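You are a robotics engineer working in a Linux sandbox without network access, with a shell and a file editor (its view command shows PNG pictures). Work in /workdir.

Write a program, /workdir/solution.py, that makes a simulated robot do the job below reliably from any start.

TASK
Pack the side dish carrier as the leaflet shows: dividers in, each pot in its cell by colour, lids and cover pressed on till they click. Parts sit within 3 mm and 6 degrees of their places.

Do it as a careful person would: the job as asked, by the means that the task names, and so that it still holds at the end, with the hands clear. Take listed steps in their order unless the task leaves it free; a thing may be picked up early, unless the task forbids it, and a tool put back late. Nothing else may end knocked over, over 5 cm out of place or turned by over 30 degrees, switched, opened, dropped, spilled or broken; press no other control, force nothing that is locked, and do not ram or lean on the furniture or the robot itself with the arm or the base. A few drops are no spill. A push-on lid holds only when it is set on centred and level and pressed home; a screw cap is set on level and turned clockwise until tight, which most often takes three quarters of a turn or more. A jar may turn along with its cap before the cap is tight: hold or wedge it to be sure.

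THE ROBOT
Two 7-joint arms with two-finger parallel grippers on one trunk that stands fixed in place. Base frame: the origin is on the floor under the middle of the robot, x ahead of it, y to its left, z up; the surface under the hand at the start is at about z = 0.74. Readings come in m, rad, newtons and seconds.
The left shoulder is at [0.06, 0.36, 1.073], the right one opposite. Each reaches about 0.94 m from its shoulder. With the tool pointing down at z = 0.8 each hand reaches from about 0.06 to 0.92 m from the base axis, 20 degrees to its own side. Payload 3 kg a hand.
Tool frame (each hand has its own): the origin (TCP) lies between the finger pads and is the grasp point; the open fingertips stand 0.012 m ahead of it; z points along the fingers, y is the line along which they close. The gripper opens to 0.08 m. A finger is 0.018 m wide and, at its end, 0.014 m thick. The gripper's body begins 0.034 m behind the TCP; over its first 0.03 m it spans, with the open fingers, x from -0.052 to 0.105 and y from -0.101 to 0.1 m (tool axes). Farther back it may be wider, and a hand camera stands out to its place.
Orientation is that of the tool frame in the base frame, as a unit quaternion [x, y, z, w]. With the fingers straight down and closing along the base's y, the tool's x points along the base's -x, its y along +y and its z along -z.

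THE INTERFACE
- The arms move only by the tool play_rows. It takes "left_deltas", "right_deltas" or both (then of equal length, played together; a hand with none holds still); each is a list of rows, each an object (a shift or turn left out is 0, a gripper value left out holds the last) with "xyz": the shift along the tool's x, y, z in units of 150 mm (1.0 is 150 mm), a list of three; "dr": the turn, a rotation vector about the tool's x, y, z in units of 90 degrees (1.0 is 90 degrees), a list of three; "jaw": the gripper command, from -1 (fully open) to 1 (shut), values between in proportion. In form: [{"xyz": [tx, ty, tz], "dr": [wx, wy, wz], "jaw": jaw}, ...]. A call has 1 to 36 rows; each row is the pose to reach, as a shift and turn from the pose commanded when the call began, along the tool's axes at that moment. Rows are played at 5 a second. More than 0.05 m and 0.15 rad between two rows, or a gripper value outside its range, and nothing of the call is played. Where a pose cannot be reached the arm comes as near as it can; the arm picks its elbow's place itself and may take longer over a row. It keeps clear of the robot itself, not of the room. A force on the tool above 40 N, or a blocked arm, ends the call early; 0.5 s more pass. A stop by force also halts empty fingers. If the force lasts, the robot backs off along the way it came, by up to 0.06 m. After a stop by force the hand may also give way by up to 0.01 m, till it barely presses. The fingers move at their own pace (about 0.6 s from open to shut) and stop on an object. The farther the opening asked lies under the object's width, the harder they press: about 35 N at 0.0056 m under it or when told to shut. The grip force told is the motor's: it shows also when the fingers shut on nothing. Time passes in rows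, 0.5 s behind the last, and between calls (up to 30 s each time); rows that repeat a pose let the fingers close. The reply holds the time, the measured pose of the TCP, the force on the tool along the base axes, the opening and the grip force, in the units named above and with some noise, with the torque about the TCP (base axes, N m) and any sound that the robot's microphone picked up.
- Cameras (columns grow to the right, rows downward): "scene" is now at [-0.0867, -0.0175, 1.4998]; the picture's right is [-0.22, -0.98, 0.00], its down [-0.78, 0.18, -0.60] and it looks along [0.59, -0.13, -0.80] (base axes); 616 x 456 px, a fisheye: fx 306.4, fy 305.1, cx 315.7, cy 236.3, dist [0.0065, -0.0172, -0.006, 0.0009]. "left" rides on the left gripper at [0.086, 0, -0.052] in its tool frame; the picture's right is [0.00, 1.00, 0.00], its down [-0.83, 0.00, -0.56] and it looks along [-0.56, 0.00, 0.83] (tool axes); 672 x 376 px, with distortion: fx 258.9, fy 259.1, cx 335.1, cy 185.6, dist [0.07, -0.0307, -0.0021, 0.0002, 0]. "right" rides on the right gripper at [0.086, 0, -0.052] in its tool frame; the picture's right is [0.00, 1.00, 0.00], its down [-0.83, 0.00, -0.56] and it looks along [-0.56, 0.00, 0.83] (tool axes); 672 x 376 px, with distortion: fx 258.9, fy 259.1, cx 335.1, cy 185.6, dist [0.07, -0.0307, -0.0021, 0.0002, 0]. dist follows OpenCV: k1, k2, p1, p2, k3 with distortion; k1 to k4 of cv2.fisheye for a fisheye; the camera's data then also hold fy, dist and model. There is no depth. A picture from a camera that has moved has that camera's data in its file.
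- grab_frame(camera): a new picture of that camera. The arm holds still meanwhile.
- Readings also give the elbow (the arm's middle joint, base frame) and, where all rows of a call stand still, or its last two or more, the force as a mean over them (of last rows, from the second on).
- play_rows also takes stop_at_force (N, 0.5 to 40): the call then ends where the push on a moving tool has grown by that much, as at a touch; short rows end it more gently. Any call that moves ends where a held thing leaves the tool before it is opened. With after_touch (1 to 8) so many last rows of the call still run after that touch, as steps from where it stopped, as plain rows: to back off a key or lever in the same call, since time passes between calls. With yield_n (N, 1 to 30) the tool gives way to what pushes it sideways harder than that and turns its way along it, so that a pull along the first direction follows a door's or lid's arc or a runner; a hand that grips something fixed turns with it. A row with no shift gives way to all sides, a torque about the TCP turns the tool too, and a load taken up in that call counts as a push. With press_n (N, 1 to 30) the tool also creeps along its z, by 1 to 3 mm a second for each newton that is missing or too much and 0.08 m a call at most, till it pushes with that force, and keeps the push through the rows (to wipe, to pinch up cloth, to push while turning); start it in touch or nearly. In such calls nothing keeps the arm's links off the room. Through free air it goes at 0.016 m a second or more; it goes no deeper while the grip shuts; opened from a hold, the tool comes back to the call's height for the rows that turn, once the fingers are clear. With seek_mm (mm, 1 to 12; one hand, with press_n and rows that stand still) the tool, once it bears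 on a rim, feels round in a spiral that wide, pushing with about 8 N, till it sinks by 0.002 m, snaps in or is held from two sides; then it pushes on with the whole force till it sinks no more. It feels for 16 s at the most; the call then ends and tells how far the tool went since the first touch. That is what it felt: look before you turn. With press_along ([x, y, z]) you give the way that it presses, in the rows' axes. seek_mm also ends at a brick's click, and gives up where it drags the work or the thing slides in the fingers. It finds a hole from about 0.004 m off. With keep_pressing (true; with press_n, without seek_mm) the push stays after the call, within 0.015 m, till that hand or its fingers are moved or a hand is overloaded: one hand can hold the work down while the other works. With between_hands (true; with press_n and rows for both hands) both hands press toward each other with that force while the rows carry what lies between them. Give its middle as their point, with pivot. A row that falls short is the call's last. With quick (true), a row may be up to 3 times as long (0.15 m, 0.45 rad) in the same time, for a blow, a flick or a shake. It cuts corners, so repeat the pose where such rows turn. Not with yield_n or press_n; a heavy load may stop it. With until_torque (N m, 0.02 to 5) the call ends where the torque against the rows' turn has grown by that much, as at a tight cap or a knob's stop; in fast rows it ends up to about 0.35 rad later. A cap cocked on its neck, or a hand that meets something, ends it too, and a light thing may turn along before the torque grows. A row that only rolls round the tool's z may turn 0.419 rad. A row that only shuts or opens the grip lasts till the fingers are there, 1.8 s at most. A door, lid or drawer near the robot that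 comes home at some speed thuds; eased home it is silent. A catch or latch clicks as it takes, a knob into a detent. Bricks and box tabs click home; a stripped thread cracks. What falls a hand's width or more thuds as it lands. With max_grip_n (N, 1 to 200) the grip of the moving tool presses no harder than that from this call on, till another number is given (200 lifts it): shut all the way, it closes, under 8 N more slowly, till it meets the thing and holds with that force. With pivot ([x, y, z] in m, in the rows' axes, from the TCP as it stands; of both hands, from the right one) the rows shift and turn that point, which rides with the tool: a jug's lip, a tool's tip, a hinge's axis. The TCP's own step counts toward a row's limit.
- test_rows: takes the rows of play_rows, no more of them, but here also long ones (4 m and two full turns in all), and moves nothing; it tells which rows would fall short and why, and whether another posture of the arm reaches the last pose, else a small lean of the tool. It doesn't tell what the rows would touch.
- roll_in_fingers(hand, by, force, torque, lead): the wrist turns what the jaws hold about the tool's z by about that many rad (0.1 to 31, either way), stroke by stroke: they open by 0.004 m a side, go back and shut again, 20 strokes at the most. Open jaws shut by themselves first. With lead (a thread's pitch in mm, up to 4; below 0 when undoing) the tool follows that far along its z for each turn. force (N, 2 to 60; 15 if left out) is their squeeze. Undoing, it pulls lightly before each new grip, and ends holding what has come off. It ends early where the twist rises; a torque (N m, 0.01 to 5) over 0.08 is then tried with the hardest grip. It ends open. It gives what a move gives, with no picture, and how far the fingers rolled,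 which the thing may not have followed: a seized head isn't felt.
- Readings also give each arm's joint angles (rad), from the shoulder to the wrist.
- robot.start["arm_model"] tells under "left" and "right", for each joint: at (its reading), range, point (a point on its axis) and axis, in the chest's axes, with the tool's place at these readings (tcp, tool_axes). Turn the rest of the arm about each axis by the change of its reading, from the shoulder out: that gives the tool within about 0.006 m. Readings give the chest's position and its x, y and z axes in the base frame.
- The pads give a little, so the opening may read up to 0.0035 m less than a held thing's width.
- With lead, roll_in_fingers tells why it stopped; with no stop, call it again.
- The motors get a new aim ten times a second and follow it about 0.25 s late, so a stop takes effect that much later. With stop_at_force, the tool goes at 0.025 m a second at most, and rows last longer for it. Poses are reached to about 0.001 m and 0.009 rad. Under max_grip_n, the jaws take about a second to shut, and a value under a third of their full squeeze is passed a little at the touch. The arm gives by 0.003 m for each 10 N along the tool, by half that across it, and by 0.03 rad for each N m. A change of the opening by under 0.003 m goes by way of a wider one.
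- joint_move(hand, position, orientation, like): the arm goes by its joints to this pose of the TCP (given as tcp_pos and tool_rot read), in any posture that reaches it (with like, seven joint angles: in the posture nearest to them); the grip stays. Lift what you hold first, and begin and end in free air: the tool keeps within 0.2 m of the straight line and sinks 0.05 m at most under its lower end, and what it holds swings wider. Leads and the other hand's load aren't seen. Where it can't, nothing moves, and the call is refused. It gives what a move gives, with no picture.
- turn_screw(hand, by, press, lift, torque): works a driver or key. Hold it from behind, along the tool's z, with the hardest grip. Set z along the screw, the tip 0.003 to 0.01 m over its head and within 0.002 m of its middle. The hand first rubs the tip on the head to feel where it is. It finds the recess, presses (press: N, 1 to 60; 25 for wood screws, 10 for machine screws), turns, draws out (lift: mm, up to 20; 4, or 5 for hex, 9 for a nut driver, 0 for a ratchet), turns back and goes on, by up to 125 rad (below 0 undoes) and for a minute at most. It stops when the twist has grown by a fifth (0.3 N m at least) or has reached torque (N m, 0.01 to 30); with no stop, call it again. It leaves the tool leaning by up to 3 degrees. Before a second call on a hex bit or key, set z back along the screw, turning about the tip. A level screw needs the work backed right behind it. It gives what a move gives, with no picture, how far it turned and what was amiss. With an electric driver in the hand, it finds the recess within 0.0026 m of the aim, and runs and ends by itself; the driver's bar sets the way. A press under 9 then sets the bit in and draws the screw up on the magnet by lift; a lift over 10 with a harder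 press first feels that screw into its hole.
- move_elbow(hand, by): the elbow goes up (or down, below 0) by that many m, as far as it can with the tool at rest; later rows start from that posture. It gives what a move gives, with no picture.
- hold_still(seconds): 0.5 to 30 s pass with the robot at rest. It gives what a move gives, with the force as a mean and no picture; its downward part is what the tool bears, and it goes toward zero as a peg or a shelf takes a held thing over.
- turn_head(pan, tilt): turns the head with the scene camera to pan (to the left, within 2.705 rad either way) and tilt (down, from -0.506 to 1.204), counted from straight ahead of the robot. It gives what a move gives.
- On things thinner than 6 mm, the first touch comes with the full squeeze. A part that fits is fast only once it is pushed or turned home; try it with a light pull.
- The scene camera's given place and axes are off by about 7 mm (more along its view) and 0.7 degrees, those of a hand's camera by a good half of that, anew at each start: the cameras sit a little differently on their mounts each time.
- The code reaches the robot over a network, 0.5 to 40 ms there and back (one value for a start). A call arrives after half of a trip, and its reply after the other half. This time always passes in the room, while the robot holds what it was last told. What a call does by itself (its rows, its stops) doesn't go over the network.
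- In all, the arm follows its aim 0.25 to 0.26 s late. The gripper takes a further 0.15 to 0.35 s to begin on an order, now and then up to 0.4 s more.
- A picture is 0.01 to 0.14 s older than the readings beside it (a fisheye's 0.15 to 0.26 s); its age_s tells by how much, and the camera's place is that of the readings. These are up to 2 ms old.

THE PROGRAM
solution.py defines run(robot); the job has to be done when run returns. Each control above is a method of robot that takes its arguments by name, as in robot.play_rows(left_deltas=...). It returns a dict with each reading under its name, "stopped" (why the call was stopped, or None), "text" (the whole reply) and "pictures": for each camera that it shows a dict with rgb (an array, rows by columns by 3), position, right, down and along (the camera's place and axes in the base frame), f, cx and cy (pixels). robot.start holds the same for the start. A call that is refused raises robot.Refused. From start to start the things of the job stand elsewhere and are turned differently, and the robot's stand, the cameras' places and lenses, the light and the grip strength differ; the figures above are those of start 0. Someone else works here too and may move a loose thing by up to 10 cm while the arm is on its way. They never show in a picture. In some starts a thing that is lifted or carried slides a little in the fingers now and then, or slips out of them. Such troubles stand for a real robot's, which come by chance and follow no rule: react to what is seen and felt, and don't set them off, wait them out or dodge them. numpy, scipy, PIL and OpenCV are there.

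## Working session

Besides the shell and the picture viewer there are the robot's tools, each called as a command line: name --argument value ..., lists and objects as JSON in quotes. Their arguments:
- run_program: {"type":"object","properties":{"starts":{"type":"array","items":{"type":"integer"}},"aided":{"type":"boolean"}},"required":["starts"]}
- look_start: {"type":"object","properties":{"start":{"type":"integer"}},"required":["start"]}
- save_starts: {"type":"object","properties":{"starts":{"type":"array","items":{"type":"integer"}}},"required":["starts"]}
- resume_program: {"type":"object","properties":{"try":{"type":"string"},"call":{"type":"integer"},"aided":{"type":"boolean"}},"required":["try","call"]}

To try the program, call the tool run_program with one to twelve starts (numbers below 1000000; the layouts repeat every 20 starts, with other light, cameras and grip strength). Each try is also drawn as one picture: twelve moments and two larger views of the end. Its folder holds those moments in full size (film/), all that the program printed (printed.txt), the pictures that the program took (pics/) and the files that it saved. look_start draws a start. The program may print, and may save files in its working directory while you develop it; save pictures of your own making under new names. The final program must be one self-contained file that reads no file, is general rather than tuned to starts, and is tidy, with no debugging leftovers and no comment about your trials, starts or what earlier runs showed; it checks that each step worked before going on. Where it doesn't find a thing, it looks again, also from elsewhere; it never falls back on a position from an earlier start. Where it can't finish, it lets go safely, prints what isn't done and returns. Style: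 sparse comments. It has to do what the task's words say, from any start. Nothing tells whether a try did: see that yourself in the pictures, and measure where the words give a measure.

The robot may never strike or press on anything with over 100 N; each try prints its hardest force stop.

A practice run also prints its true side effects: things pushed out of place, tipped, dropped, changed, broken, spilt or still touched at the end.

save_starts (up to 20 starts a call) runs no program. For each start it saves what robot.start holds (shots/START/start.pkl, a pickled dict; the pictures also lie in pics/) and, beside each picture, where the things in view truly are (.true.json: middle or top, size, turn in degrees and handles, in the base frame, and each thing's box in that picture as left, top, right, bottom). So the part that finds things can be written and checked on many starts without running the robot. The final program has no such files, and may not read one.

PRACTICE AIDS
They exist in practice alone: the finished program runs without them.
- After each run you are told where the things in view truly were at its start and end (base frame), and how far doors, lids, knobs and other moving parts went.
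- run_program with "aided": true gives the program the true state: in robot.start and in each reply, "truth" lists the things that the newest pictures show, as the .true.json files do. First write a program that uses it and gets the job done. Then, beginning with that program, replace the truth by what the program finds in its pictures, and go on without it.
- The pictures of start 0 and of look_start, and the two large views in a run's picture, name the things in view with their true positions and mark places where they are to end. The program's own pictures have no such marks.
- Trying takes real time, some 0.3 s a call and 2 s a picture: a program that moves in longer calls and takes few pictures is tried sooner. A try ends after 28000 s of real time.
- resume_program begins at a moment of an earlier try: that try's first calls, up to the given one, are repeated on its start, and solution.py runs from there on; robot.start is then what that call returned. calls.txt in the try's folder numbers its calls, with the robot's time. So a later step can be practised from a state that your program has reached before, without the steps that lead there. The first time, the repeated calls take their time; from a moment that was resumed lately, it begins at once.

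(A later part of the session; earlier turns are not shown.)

```bash
cd /workdir && ls -la . src dev runs && cat src/00_head.py src/10_view.py src/30_arm.py
```

```text
.:
total 44
drwxr-xr-x  8 agent agent  4096 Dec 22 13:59 .
drwxr-xr-x 22 root  root   4096 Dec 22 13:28 ..
drwxr-xr-x  2 agent agent  4096 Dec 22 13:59 dev
drwxr-xr-x  2 agent agent  4096 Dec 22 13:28 pics
drwxr-xr-x 16 agent agent  4096 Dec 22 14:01 runs
drwxr-xr-x 22 agent agent  4096 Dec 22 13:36 shots
-rw-r--r--  1 agent agent 11374 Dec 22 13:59 solution.py
drwxr-xr-x  2 agent agent  4096 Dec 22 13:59 src
drwxr-xr-x  3 agent agent  4096 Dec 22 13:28 start0

dev:
total 6996
drwxr-xr-x 2 agent agent    4096 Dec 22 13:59 .
drwxr-xr-x 8 agent agent    4096 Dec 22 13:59 ..
-rw-r--r-- 1 agent agent    1000 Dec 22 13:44 a1.py
-rw-r--r-- 1 agent agent    1291 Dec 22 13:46 a2.py
-rw-r--r-- 1 agent agent    2883 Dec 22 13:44 ba.py
-rw-r--r-- 1 agent agent     835 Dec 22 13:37 e1.py
-rw-r--r-- 1 agent agent    1457 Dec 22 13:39 e2.py
-rw-r--r-- 1 agent agent    1552 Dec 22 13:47 e3.py
-rw-r--r-- 1 agent agent     789 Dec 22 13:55 e4.py
-rw-r--r-- 1 agent agent     645 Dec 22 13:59 e5.py
-rw-r--r-- 1 agent agent    1556 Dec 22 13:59 hooks.py
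-rw-r--r-- 1 agent agent    2242 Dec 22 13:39 lib0.py
-rw-r--r-- 1 agent agent    3039 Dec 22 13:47 lib1.py
-rw-r--r-- 1 agent agent     464 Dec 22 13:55 lm.py
-rw-r--r-- 1 agent agent 3195595 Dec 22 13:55 m.png
-rw-r--r-- 1 agent agent 1868108 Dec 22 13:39 m2.png
-rw-r--r-- 1 agent agent 2001364 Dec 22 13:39 m3.png
-rw-r--r-- 1 agent agent     831 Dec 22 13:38 mont.py
-rw-r--r-- 1 agent agent    1872 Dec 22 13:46 q.pkl
-rw-r--r-- 1 agent agent    2122 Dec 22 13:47 q2.pkl
-rw-r--r-- 1 agent agent    8468 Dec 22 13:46 shape.py
-rw-r--r-- 1 agent agent    1549 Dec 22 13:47 shape2.py
-rw-r--r-- 1 agent agent     800 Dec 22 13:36 tab.py

runs:
total 64
drwxr-xr-x 16 agent agent 4096 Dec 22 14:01 .
drwxr-xr-x  8 agent agent 4096 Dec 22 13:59 ..
drwxr-xr-x  3 agent agent 4096 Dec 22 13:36 002_start1
drwxr-xr-x  4 agent agent 4096 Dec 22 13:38 003_start0
drwxr-xr-x  4 agent agent 4096 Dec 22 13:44 004_start0
drwxr-xr-x  4 agent agent 4096 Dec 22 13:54 005_start0
drwxr-xr-x  4 agent agent 4096 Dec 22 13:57 006_start1
drwxr-xr-x  4 agent agent 4096 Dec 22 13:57 006_start2
drwxr-xr-x  4 agent agent 4096 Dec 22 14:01 007_start1
drwxr-xr-x  4 agent agent 4096 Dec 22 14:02 007_start11
drwxr-xr-x  4 agent agent 4096 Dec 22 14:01 007_start12
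drwxr-xr-x  4 agent agent 4096 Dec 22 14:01 007_start17
drwxr-xr-x  4 agent agent 4096 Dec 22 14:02 007_start2
drwxr-xr-x  4 agent agent 4096 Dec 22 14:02 007_start3
drwxr-xr-x  4 agent agent 4096 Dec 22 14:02 007_start7
drwxr-xr-x  4 agent agent 4096 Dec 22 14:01 007_start9

src:
total 24
drwxr-xr-x 2 agent agent 4096 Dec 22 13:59 .
drwxr-xr-x 8 agent agent 4096 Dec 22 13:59 ..
-rw-r--r-- 1 agent agent 2130 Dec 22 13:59 00_head.py
-rw-r--r-- 1 agent agent 1067 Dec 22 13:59 10_view.py
-rw-r--r-- 1 agent agent 5976 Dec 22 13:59 30_arm.py
"""Packs the side dish carrier: dividers, pots by colour, lids, cover. Units: m, rad, N."""
from functools import cached_property

import cv2
import numpy as np
from scipy.spatial.transform import Rotation

TABLE = 0.74
UP = np.array([0.0, 0.0, 1.0])
FINGERS_DOWN = np.diag([-1.0, 1.0, -1.0])


# ---------------------------------------------------------------- geometry

def turn(vector):
    return Rotation.from_rotvec(vector).as_matrix()


def turn_vector(matrix):
    return Rotation.from_matrix(matrix).as_rotvec()


def length(vector):
    return np.linalg.norm(vector, axis=-1)


def unit(vector):
    return vector / (length(vector)[..., None] + 1e-12)


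def wrap(angle, period=2 * np.pi):
    return (angle + period / 2) % period - period / 2


def grid(*axes):
    return np.stack(np.meshgrid(*axes, indexing="ij"), -1).reshape(-1, len(axes))


def spokes(angles):
    return np.stack([np.cos(angles), np.sin(angles), np.zeros_like(angles)], -1)


def ring(radius, height, count=16):
    return radius * spokes(np.arange(count) * 2 * np.pi / count) + height * UP


class Pose:
    def __init__(self, p=(0, 0, 0), R=np.eye(3)):
        self.p, self.R = np.array(p, float), np.array(R, float)

    def __matmul__(self, other):
        if isinstance(other, Pose):
            return Pose(self @ other.p, self.R @ other.R)
        return np.asarray(other) @ self.R.T + self.p

    def inverse(self):
        return Pose(-self.p @ self.R, self.R.T)

    def shifted(self, by):
        return Pose(self.p + by, self.R)

    def at_height(self, z):
        return Pose([self.p[0], self.p[1], z], self.R)

    def nudged(self, step):
        return self @ Pose(step[:3], turn(step[3:]))

    @property
    def yaw(self):
        return np.arctan2(-self.R[0, 1], self.R[1, 1])

    @property
    def tilt(self):
        return np.arccos(np.clip(self.R[2, 2], -1, 1))


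def upright(p, yaw=0.0):
    return Pose(p, turn(yaw * UP))


def tool_pose(p, yaw=0.0, lean=0.0):
    """Fingers down; a positive lean points them away from the hand camera's side."""
    return Pose(p, turn(yaw * UP) @ turn([0, -lean, 0]) @ FINGERS_DOWN)


# ---------------------------------------------------------------- pictures

LENS = Pose([0.0863, 0, -0.052], turn([0, -0.5969, 0]) @ turn(np.pi / 2 * UP))
FINGER = np.vstack([grid([-0.010, 0.010], [0, 0.017], [0.013]), grid([-0.012, 0.012], [0, 0.030], [-0.034])])


def camera_pose(picture):
    axes = np.transpose([picture["right"], picture["down"], picture["along"]])
    return Pose(picture["position"], turn(turn_vector(axes)))


class Camera:
    """What is learnt about one camera: the offset of its readings and how it sits on its mount."""

    def __init__(self, picture, tool):
        given, nominal = camera_pose(picture), tool @ LENS
        self.shift, self.twist = nominal.p - given.p, nominal.R @ given.R.T
        self.pose = Pose()


class View:
    def __init__(self, picture, camera):
        self.picture, self.camera = picture, camera
        given = camera_pose(picture)
        self.nominal = Pose(given.p + camera.shift, camera.twist @ given.R)
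        self.tool = self.nominal @ LENS.inverse()

    def hide(self, points):
        pass


# ---------------------------------------------------------------- arms

class Trouble(Exception):
    """A step went wrong in a way that another attempt may mend."""


class Arm:
    def __init__(self, robot, name):
        self.robot, self.name, self.reply = robot, name, robot.start
        self.side = 1 if name == "left" else -1
        model = robot.start["arm_model"][name]
        chest = Pose(robot.start["chest position"], np.transpose(robot.start["chest axes"]))
        self.shoulder = chest @ model["point"][0]
        self.aim = Pose(self.read("tcp_pos"), turn(turn_vector(chest.R @ np.transpose(model["tool_axes"]))))
        self.doubt = np.array([0.2, 0.01])
        self.camera = Camera(robot.start["pictures"][name], self.aim)
        self.held, self.grip = None, None
        self.sounds = ""

    def read(self, what):
        return np.array(self.reply[f"{self.name}_{what}"])

    @property
    def tool(self):
        return Pose(self.read("tcp_pos"), Rotation.from_quat(self.read("tool_rot")).as_matrix())

    @property
    def opening(self):
        return float(self.read("gripper_width"))

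    def bearing(self, p):
        return np.arctan2(p[1] - self.shoulder[1], p[0] - self.shoulder[0])

    def unwrapped_yaw(self, pose):
        """The tool's yaw, counted so that it stays inside the last joint's range."""
        middle = self.bearing(pose.p) - self.side * np.pi / 4
        return middle + wrap(pose.yaw - middle)

    def strain(self, pose):
        """How awkward a tool pose is for this arm; infinite if it is out of reach."""
        along = pose.R[:, 2]
        flange = pose.p - 0.207 * along - self.shoulder
        outward = unit(flange - along * (flange @ along))
        stretch = length(flange - 0.088 * outward)
        roll = self.side * np.arctan2(-outward @ pose.R[:, 1], -outward @ pose.R[:, 0])
        roll = wrap(roll + np.pi / 4) - np.pi / 4
        if not (0.225 < stretch < 0.713 and -3.4 < roll < 1.8):
            return np.inf
        return 0.15 * roll ** 2 + (max(0, stretch - 0.66) / 0.03) ** 2 + (max(0, 0.30 - stretch) / 0.04) ** 2

    def play(self, poses, opening=None, **options):
        """Plays the poses as rows and keeps track of the commanded pose, from which rows count."""
        rows = []
        for pose in poses:
            step = self.aim.inverse() @ pose
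            rows.append({"xyz": (step.p / 0.15).tolist(), "dr": (turn_vector(step.R) / (np.pi / 2)).tolist()})
        if opening is not None:
            rows[0]["jaw"] = float(np.clip(1 - opening / 0.04, -1, 1))
        self.reply = self.robot.play_rows(**{f"{self.name}_deltas": rows}, **options)
        self.sounds += str(self.reply.get("heard", ""))
        goal, tool = poses[-1], self.tool
        miss, twist = tool.p - goal.p, turn_vector(goal.R.T @ tool.R)
        arrived = length(miss) < 0.005 and length(twist) < 0.03 and not self.reply["stopped"]
        if not arrived or "press_n" in options:
            self.doubt[0] = 1e6
        if length(twist) > 0.03:
            self.doubt[1] = 1e6
        # Running mean of the misses; a doubt of 1 is the scatter of a single arrival.
        gain = self.doubt / (self.doubt + 1)
        self.aim = Pose(goal.p + gain[0] * miss, turn(turn_vector(goal.R @ turn(gain[1] * twist))))
        self.doubt = gain + [0.02, 0.002]
        if "press_n" in options:
            self.doubt[0] = 5
        return arrived

    def line(self, start, goal, step):
        """Rows along a straight line, eased at both ends."""
        swing = self.unwrapped_yaw(goal) - self.unwrapped_yaw(start)
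        rest = turn_vector((turn(swing * UP) @ start.R).T @ goal.R)
        count = max(length(goal.p - start.p) / step, np.hypot(swing, length(rest)) / 0.14)
        pace = np.r_[0.4, np.ones(int(count)), 0.55, 0.1]
        return [Pose(start.p + s * (goal.p - start.p), turn(s * swing * UP) @ start.R @ turn(s * rest))
                for s in np.cumsum(pace) / pace.sum()]

    def move(self, *goals, step=0.045, opening=None):
        legs = [self.line(a, b, step) for a, b in zip((self.aim,) + goals, goals)]
        poses = sum(legs, [])
        while poses:
            if not self.play(poses[:21], opening):
                raise Trouble(f"the {self.name} arm did not arrive ({self.reply['stopped'] or 'out of reach'})")
            poses, opening = poses[21:], None

    def travel(self, goal, height, opening=None):
        """Goes to the goal with the level part of the way no lower than the given height."""
        way = [goal]
        if length((goal.p - self.aim.p)[:2]) > 0.015 or length(turn_vector(goal.R.T @ self.aim.R)) > 0.1:
            way = [pose.at_height(height) for pose in (self.aim, goal) if pose.p[2] < height - 0.004] + way
        self.move(*way, opening=opening)

    def feel(self, goal, force):
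        """Goes slowly toward the goal; tells whether it got there without a touch."""
        count = int(np.clip(length(goal.p - self.aim.p) / 0.004 + 1, 1, 36))
        way = [Pose(p, goal.R) for p in np.linspace(self.aim.p, goal.p, count + 1)[1:]]
        return self.play(way, stop_at_force=force)

    def press(self, force, rows=8, **options):
        self.play([self.aim] * rows, press_n=force, press_along=(-UP @ self.aim.R).tolist(), **options)

    def jaws(self, opening, **options):
        self.play([self.aim] * 2, opening, **options)

    def look(self):
        view = View(self.robot.grab_frame(camera=self.name)["pictures"][self.name], self.camera)
        for side in (-1, 1):
            view.hide(view.tool @ ((FINGER + [0, self.opening / 2, 0]) * [1, side, 1]))
        return view

    def viewpoint(self, target, distance, yaw, lean):
        pose = tool_pose(target, yaw, lean)
        return pose.shifted(-pose.R @ (LENS @ (distance * UP)))

    def park(self):
        rest = tool_pose([0.42, self.side * 0.52, TABLE + 0.26], self.side * 0.2)
        if length(self.aim.p - rest.p) > 0.02:
            self.travel(rest, TABLE + 0.14)
```

```bash
cd /workdir && cat dev/hooks.py dev/lm.py dev/mont.py dev/shape.py dev/shape2.py; cat dev/e3.py
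```

```text
# ---- development hooks
import pickle as _pk, time as _time
_LOG = []
_TR = open('trace.txt', 'w')
def trace(*a):
    print(*a, file=_TR, flush=True)
np.set_printoptions(suppress=True, linewidth=200, precision=4)
_play, _look = Arm.play, Arm.look
_N = [0]
def _play2(self, poses, opening=None, **o):
    ok = None
    try:
        ok = _play(self, poses, opening, **o)
        return ok
    finally:
        _N[0] += 1
        t, g, r = self.tool, poses[-1], self.reply
        extra = {k: v for k, v in r.items() if k not in self.robot.start and 'allow' not in k and 'mean force' not in k and not k.startswith('stopped in')}
        st = r['stopped'] or ''
        trace(f"#{_N[0]} t{r['clock']} {self.name[0]} n{len(poses)} {t.p} y{t.yaw:.2f} e{np.round((t.p-g.p)*1000,1)} {np.round(turn_vector(t.R@g.R.T)*1000).astype(int)} F{r[self.name+'_wrist_force']} w{self.opening}",
              {k: v for k, v in o.items() if k != 'press_along'} or '', 'TOUCH' if 'as much as was asked' in st else st, extra or '', '|', r[self.name+'_joint angles'])
def _look2(self):
    v = _look(self)
    _N[0] += 1
    trace(f'#{_N[0]} picture {len(_LOG)} {self.name}')
    _LOG.append((self.name, v.picture, {k: x for k, x in self.reply.items() if k != 'pictures'}, f'#{_N[0]}', (self.camera.pose.p, self.camera.pose.R)))
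    v.index = len(_LOG) - 1
    return v
Arm.play, Arm.look = _play2, _look2
_run = run
def run(robot):
    try:
        _run(robot)
    finally:
        _pk.dump(_LOG, open('log.pkl', 'wb'))
        _pk.dump(robot.start, open('start.pkl', 'wb'))
import pickle,cv2,numpy as np,sys
L=pickle.load(open(sys.argv[1]+'/log.pkl','rb'));cols=int(sys.argv[2]);sc=float(sys.argv[3])
def g(i):
    im=cv2.resize(np.ascontiguousarray(L[i][1]['rgb'][::-1,::-1,::-1]),None,fx=sc,fy=sc,interpolation=cv2.INTER_AREA); cv2.putText(im,f'{i} {L[i][3]}',(3,14),0,0.5,(0,255,255),1); return im
I=list(map(int,sys.argv[4:]))
cv2.imwrite('dev/m.png',np.vstack([np.hstack([g(i) for i in I[k:k+cols]]) for k in range(0,len(I),cols)]))
import sys,cv2,numpy as np
# mont.py out cols scale files...
out,cols,sc=sys.argv[1],int(sys.argv[2]),float(sys.argv[3])
ims=[]
for f in sys.argv[4:]:
    crop=None
    if '@' in f: f,c=f.split('@'); crop=list(map(int,c.split(',')))
    im=cv2.imread(f)
    if 'scene' not in f and 'film' not in f: im=im[::-1,::-1]
    if crop: im=im[crop[1]:crop[3],crop[0]:crop[2]]
    im=cv2.resize(im,None,fx=sc,fy=sc,interpolation=cv2.INTER_CUBIC if sc>1 else cv2.INTER_AREA)
    cv2.putText(im,f.split('/')[-1][:-4],(3,14),0,0.45,(0,255,255),1)
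    ims.append(im)
H=max(i.shape[0] for i in ims);W=max(i.shape[1] for i in ims)
ims=[cv2.copyMakeBorder(i,0,H-i.shape[0],0,W-i.shape[1],0) for i in ims]
while len(ims)%cols: ims.append(np.zeros_like(ims[0]))
cv2.imwrite(out,np.vstack([np.hstack(ims[i:i+cols]) for i in range(0,len(ims),cols)]))
import pickle,numpy as np,cv2,sys,json
from scipy.spatial.transform import Rotation as Rot
from scipy.ndimage import map_coordinates
np.set_printoptions(suppress=True,linewidth=200,precision=2)
def rz(a): return Rot.from_rotvec([0,0,a]).as_matrix()
ST=pickle.load(open('shots/0/start.pkl','rb'));C0=np.array([[0,1,0],[-0.8271,0,-0.5621],[-0.5621,0,0.8271]]).T
class V:
    def __init__(s,h,p):
        s.h=h;s.p=p=dict(p);s.C=np.array([p['right'],p['down'],p['along']]).T
        p0=ST['pictures'][h];R=np.array(ST['arm_model'][h]['tool_axes']).T
        B=np.array([p0['right'],p0['down'],p0['along']]).T@C0.T@R.T
        s.C=Rot.from_matrix(B.T@s.C).as_matrix();p['position']=p['position']-(p0['position']-ST[h+'_tcp_pos']-R@[0.0863,0,-0.052])
        im=p['rgb'].astype(np.float32); px=im[::3,::3].reshape(-1,3); px=px[(px.min(1)>70)&(px.max(1)<245)]
        g=np.ones(3)
        for t in (.16,.08,.05):
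            q=px/g; ok=np.ptp(q,axis=1)/q.max(1)<t; g=np.median(px[ok]/px[ok].mean(1,keepdims=True),0)
        im=im/g.astype(np.float32); R,G,B=cv2.split(im)
        w=(R-B>0.2*R)&(R-B<0.55*R)&(R>G)&(G>B)&(R>60); k=np.median(((R-G)/(G-B+1e-3))[w])
        s.ch={'warm':R-B,'dim':-B,'pale':-((R-G)-k*(G-B)),'light':G}
        s.im=im
    def pose(s,q):
        m=np.array([q[f'{s.h}{i}'] for i in range(6)])/1000
        return s.p['position']+s.C@m[:3], s.C@Rot.from_rotvec(m[3:]).as_matrix()
    def proj(s,P,q):
        c,C=s.pose(q);X=(P-c)@C;z=np.maximum(X[:,2],1e-3);x=X[:,0]/z;y=X[:,1]/z;r=np.minimum(x*x+y*y,2.6)
        k1,k2,p1,p2,k3=s.p['dist'];g=1+k1*r+k2*r*r+k3*r**3
        return np.c_[s.p['f']*(x*g+2*p1*x*y+p2*(r+2*x*x))+s.p['cx'],s.p['fy']*(y*g+p1*(r+2*y*y)+2*p2*x*y)+s.p['cy']]
def line(a,b,out,n,e=0.06):
    a,b=np.array(a,float),np.array(b,float);t=np.linspace(e,1-e,n)[:,None]
    return a+(b-a)*t,np.tile((b-a)/np.linalg.norm(b-a),(n,1)),np.tile(np.array(out,float),(n,1))
def arc(r,z,a0,a1,n):
    a=np.linspace(a0,a1,n);D=np.c_[np.cos(a),np.sin(a),0*a]
    return D*r+[0,0,z],np.c_[-np.sin(a),np.cos(a),0*a],D
def cat(L): return [np.vstack(x) for x in zip(*L)]
def side(k,a,b,z,n=30):
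    Q=rz(k*np.pi/2); a,b=(a,b) if k%2==0 else (b,a)
    return [x@Q.T for x in line([a,-b,z],[a,b,z],[1,0,0],n)]
def pan(q,c):
    L=[]
    for k in range(4):
        u=(rz(k*np.pi/2).T@c)[0]; h=(q['pa'],q['pb'])[k%2]
        fl=(h-u)/(c[2]-q['fz'])>(h-q['rin']-u)/(c[2]-q['rz'])
        L.append(side(k,q['pa'],q['pb'],q['fz']) if fl else side(k,q['pa']-q['rin'],q['pb']-q['rin'],q['rz']))
    return cat(L)+['warm']
def lid(q,c): return list(arc(q['lr'],q['lz'],0,6.1,30))+['dim']
def cover(q,c): return cat([side(k,q['ca'],q['cb'],q['cz']) for k in range(4) if (rz(k*np.pi/2).T@c)[0]<(100,66)[k%2]])+['warm']
def handle(q,c): return cat([side(k,q['ha'],q['hb'],q['hz'],(4,16)[k%2]) for k in range(4) if (rz(k*np.pi/2).T@c)[0]<(30,0)[k%2]])+['light']
def pot(q,c):
    a=np.arctan2(c[1],c[0]);d=np.hypot(c[0],c[1]);r0,r1,h=q['p0'],q['p1'],q['ph']
    b=np.arccos(min(1,(r0+(r1-r0)*c[2]/h)/d))
    L=[arc(r1,h,a+b+.1,a+2*np.pi-b-.1,24),arc(r0,q['pz'],a-b+.1,a+b-.1,12)]
    for s in (-1,1):
        u=np.array([np.cos(a+s*b),np.sin(a+s*b),0]); L.append(line(u*r0,u*r1+[0,0,h],u,8,0.12))
    return cat(L)+['rgb']
def div(n):
    def f(q,c):
        l=q['dl'+n];s=-np.sign(c[1]);t=q['dt']
        L=[line([-l,s*t,q['dz']],[l,s*t,q['dz']],[0,s,0],30)] if n=='l' else []
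        for e in (-1,1):
            y=s*t if e*c[0]>l else -s*t
            L.append(line([e*l,y,5],[e*l,y,q['dz']],[e,0,0],8,0.15))
        return cat(L)+['pale']
    return f
def world(v,o,q):
    name,f=o;t=np.array([q[name+'x'],q[name+'y'],q['table']]);R=rz(q.get(name+'a',0)/1000)
    P,T,D,ch=f(q,R.T@(v.p['position']*1000-t))
    return (P@R.T+t)/1000,T@R.T,D@R.T,ch
def measure(v,o,q,w):
    P,T,D,ch=world(v,o,q);u=v.proj(P,q);t=v.proj(P+T*1e-4,q)-u;t/=np.linalg.norm(t,axis=1,keepdims=True)+1e-12
    n=np.c_[t[:,1],-t[:,0]];n*=np.sign(((v.proj(P+D*1e-4,q)-u)*n).sum(1))[:,None]
    s=np.arange(-w-1,w+1.01,.25);X=u[:,None,None]+n[:,None,None]*s[None,:,None,None]+t[:,None,None]*np.array([-1,0,1])[None,None,:,None]
    def prof(c):
        p=cv2.remap(c,X[...,0].reshape(len(u),-1).astype(np.float32),X[...,1].reshape(len(u),-1).astype(np.float32),cv2.INTER_CUBIC).reshape(len(u),len(s),3).mean(2)
        return p[:,8:]-p[:,:-8]
    g=prof(v.ch[ch]) if ch!='rgb' else np.sqrt(sum(prof(c)**2 for c in (v.ch['warm']*2,v.ch['pale']*2,v.ch['light'])))
    i=np.clip(g.argmax(1),1,g.shape[1]-2);k=np.arange(len(u));a,b,c=g[k,i-1],g[k,i],g[k,i+1]
    d=s[4:-4][i]+.25*np.clip(.5*(a-c)/np.minimum(a-2*b+c,-1e-6),-1,1)
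    ok=(b>8)&(b>=a)&(b>=c)&(u[:,0]>6)&(u[:,0]<665)&(u[:,1]>6)&((u[:,1]<265)|((abs(u[:,0]-335)<90)&(u[:,1]<368)&v.open))&((P-v.p['position'])@v.C[:,2]>0.03)&(np.linalg.norm(P-v.p['position'],axis=1)<0.45)
    return u+n*d[:,None],n,ok
def fit(views,objs,q,free,ws=(6,4,2.5,1.5,1.5)):
    for w in ws:
        M=[(v,o,*measure(v,o,q,w)) for v in views for o in objs];M=[m for m in M if m[4].sum()>3]
        def res1(m,q): v,o,e,n,ok=m; return ((v.proj(world(v,o,q)[0],q)-e)*n).sum(1)[ok]
        class Spy(dict):
            def __getitem__(s,k): used.add(k); return dict.__getitem__(s,k)
            def get(s,k,d): used.add(k); return dict.get(s,k,d)
        rs=[];Js=[]
        for m in M:
            used=set();r=res1(m,Spy(q));J=np.zeros((len(r),len(free)))
            for j,k in enumerate(free):
                if k in used:
                    try: J[:,j]=(res1(m,{**q,k:q[k]+.001})-r)/.001
                    except ValueError: pass
            rs.append(r);Js.append(J)
        r=np.concatenate(rs);J=np.vstack(Js);dx=np.zeros(len(free))
        for it in range(10):
            W=1/(1+((r+J@dx)/(w/4))**2);H=J.T@(J*W[:,None])+np.eye(len(free))*1e-3;dx=-np.linalg.solve(H,J.T@(W*r))
        for k,d in zip(free,dx): q[k]+=d
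        print(w,len(r),np.median(abs(r+J@dx)))
    sd=np.sqrt(np.diag(np.linalg.inv(H)))*.3
    print(' '.join(f'{k}={q[k]:.2f}({s:.2f})' for k,s in zip(free,sd)))
    return M,rs
def draw(v,objs,q,sc=2):
    im=cv2.resize(v.p['rgb'][...,::-1],None,fx=sc,fy=sc,interpolation=cv2.INTER_CUBIC)
    for o in objs:
        for u in v.proj(world(v,o,q)[0],q):
            if abs(u).max()<2000: cv2.circle(im,tuple(np.round(((u+.5)*sc-.5)*16).astype(int)),14,(0,0,255),-1,cv2.LINE_AA,4)
    return im[::-1,::-1]
def load():
    L=pickle.load(open('runs/004_start0/log.pkl','rb'))[:29]
    L3=pickle.load(open('runs/003_start0/log.pkl','rb'))
    views=[V(h,p) for h,p,r in L]+[V(h,p) for r in L3[7:] for h,p in r['pictures'].items()]
    for i,v in enumerate(views): v.open=i not in (9,10,11)
    return views
if __name__=='__main__':
    views=load()
    shape=dict(table=740,pa=108.5,pb=74.5,fz=17,rin=4.5,rz=26,lr=29,lz=9,ca=108.5,cb=74.5,cz=60,ha=36,hb=7,hz=84,p0=24,p1=26,ph=46,pz=0,dll=99.5,dls=65.5,dt=1.5,dz=39)
    q=dict(shape)
    for h,m in (('right',[-1.2,-1,3.5,0,2,1.5]),('left',[0,-4.5,1,0,-2.5,-4.5])): q.update({f'{h}{i}':m[i] for i in range(6)})
    objs=[]
    for i,t in enumerate(json.load(open('shots/0/pics/000_scene.true.json'))['things']):
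        n=t['name'][:3]+str(i)+'_';q[n+'x'],q[n+'y']=np.array(t['centre'][:2])*1000
        if 'pot' not in t['name']: q[n+'a']=np.radians(t['yaw'])*1000
        objs.append((n,pan if i==0 else div('l') if i==1 else div('s') if i<4 else pot if i<10 else lid))
    q0=dict(q)
    free=[k for k in q if k not in ('ca','cb','cz','ha','hb','hz','table','dt')]
    fit(views,objs,q,free,(3,2,1.5,1.5))
    print({k:round(float(q[k]-q0[k]),1) for k in q if '_' in k})
    pickle.dump(q,open('dev/q.pkl','wb'))
    def tri(obs):
        A=0;b=0
        for i,u,v in obs:
            w=views[i];c,C=w.pose(q);p=w.p
            n=cv2.undistortPointsIter(np.array([[[671.-u,375.-v]]]),np.array([[p['f'],0,p['cx']],[0,p['fy'],p['cy']],[0,0,1]]),p['dist'],None,None,(3,50,1e-9))[0,0]
            d=C@np.r_[n,1];d/=np.linalg.norm(d);M=np.eye(3)-np.outer(d,d);A=A+M;b=b+M@c
        return np.linalg.solve(A,b)*1000
    cs=[tri([(13,433,296),(14,518,353),(15,255,400)][:2]+[(17,460,343),(16,148,235)]),tri([(13,252,152),(14,233,158),(15,341,117),(18,227,248)]),tri([(13,371,116),(15,439,197),(16,422,254),(18,283,144)]),tri([(13,307,337),(17,156,319),(18,524,294)])]
    print(cs)
    print('handle',tri([(13,341,222),(16,298,161),(18,373,177)]))
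    print('leaflet',tri([(13,296,50),(14,298,93),(15,420,136),(18,163,197)]),tri([(17,380,0+1),(17,380,1)][:1]+[(16,672,110)]))

from shape import *
views=load();q=pickle.load(open('dev/q.pkl','rb'))
q.update(cov_x=515.8,cov_y=-446.8,cov_a=314,ca=106.5,cb=72.5,cz=56.5,han_x=515.8,han_y=-446.8,han_a=314,ha=35,hb=6.5,hz=84)
objs=[('cov_',cover),('han_',handle)]
fit([views[i] for i in (0,13,14,15,16,17,18)],objs,q,'cov_x cov_y cov_a ca cb cz han_x han_y han_a ha hb hz'.split(),(5,3,2,1.5))
pickle.dump(q,open('dev/q2.pkl','wb'))
def ortho(v,o,ex,ey,w,h,res):
    X,Y=np.meshgrid(np.arange(-w,w,res),np.arange(h,-h,-res));P=(np.array(o)+X.reshape(-1,1)*ex+Y.reshape(-1,1)*ey)/1000
    u=v.proj(P,q).astype(np.float32).reshape(*X.shape,2)
    im=cv2.remap(v.p['rgb'][...,::-1],u,None,cv2.INTER_CUBIC); im=(255*(im/255)**.7).astype(np.uint8)
    for x in range(-int(w),int(w)):
        cv2.line(im,(int((x+w)/res),0),(int((x+w)/res),14 if x%10==0 else 8 if x%5==0 else 3),(0,0,255) if x else (0,255,0),1)
    for y in range(-int(h),int(h)):
        cv2.line(im,(0,int((h-y)/res)),(14 if y%10==0 else 8 if y%5==0 else 3,int((h-y)/res)),(0,0,255) if y else (0,255,0),1)
    return im
R=rz(q['car0_a']/1000);c=np.array([q['car0_x'],q['car0_y'],740]);Z=np.array([0,0,1.])
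a=ortho(views[31],c+R@[0,60.5,15],R[:,0],Z,55,20,0.08)
R1=rz(q['lon1_a']/1000)
b=ortho(views[31],np.r_[q['sho2_x'],q['sho2_y'],760]+R1@[0,-2.3,0],R1[:,0],Z,55,23,0.08)
R2=rz(q['cov_a']/1000)
d=ortho(views[16],np.r_[q['cov_x'],q['cov_y'],810]+R2@[0,-6,0],R2[:,0],Z,55,20,0.08)
e=ortho(views[20],np.r_[q['pot13_x'],q['pot13_y'],750],rz(-1.57+0.15)[:,0],Z,55,18,0.08)
cv2.imwrite('dev/m.png',np.vstack([a,b,d,e]))
def run(robot):
    b = Bot(robot)
    try:
        b.move('left',[0.45,0.35,1.0],down())
        a=-1.57991; c=np.array([0.49303,-0.11927,0.74]); P=rz(a)
        b.pick('right',[0.67097,-0.11262,0.777],down(-1.6874+np.pi),0.014)
        b.place('right',c+[0,0,0.036],down(a+np.pi),0.03,0.012)
        b.pick('right',[0.6114,-0.1056,0.777],down(-1.6874+np.pi),0.014)
        b.place('right',c+P@[-0.034,0,0.036],down(a+np.pi/2),0.04,0.012)
        b.pick('right',[0.6412,-0.1091,0.777],down(-1.6874+np.pi),0.014)
        b.place('right',c+P@[0.034,0,0.036],down(a+np.pi/2),0.04,0.012)
        b.move('right',[0.52,-0.119,0.92],down(0,-0.55),width=0.08);b.grab('right','top')
        b.move('right',[0.45,-0.4,0.95],down())
        b.pick('left',[0.42607,0.1873,0.7875],down(-0.78),0.08,max_grip_n=20)
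        b.place('left',c+P@[-0.068,0.034,0.0515],down(a+np.pi/4),0.04,0.06)
        b.pick('left',[0.68036,0.05066,0.7875],down(-0.3),0.08)
        b.place('left',c+P@[0,0.034,0.0515],down(a+np.pi/4),0.04,0.06)
        b.move('left',[0.45,0.35,1.0],down())
        b.pick('right',[0.35822,-0.19993,0.7635],down(0),0.04)
        b.place('right',c+P@[-0.068,0.034,0.066],down(0.3),0.015,0.03,press=15)
        print(b.last['text'])
        b.pick('right',[0.3489,-0.11163,0.7635],down(0.3),0.04)
        b.place('right',c+P@[0,0.034,0.066],down(0.3),0.015,0.03,press=28)
        b.pick('right',[0.5163,-0.44622,0.816],down(0.311),0.04,z=0.91)
        b.place('right',c+[0,0,0.092],down(a+np.pi),0.018,0.04,press=28,z=0.91)
    finally:
        b.dump()
```

```bash
cd /workdir && python dev/lm.py runs/007_start1 3 0.9 0 1 2 3 4 5 6 7 8 && cp dev/m.png dev/m2.png && python dev/mont.py dev/m3.png 3 1 shots/{0,1,2,3,7,9}/pics/000_scene.png
```

```text
(no output)
```

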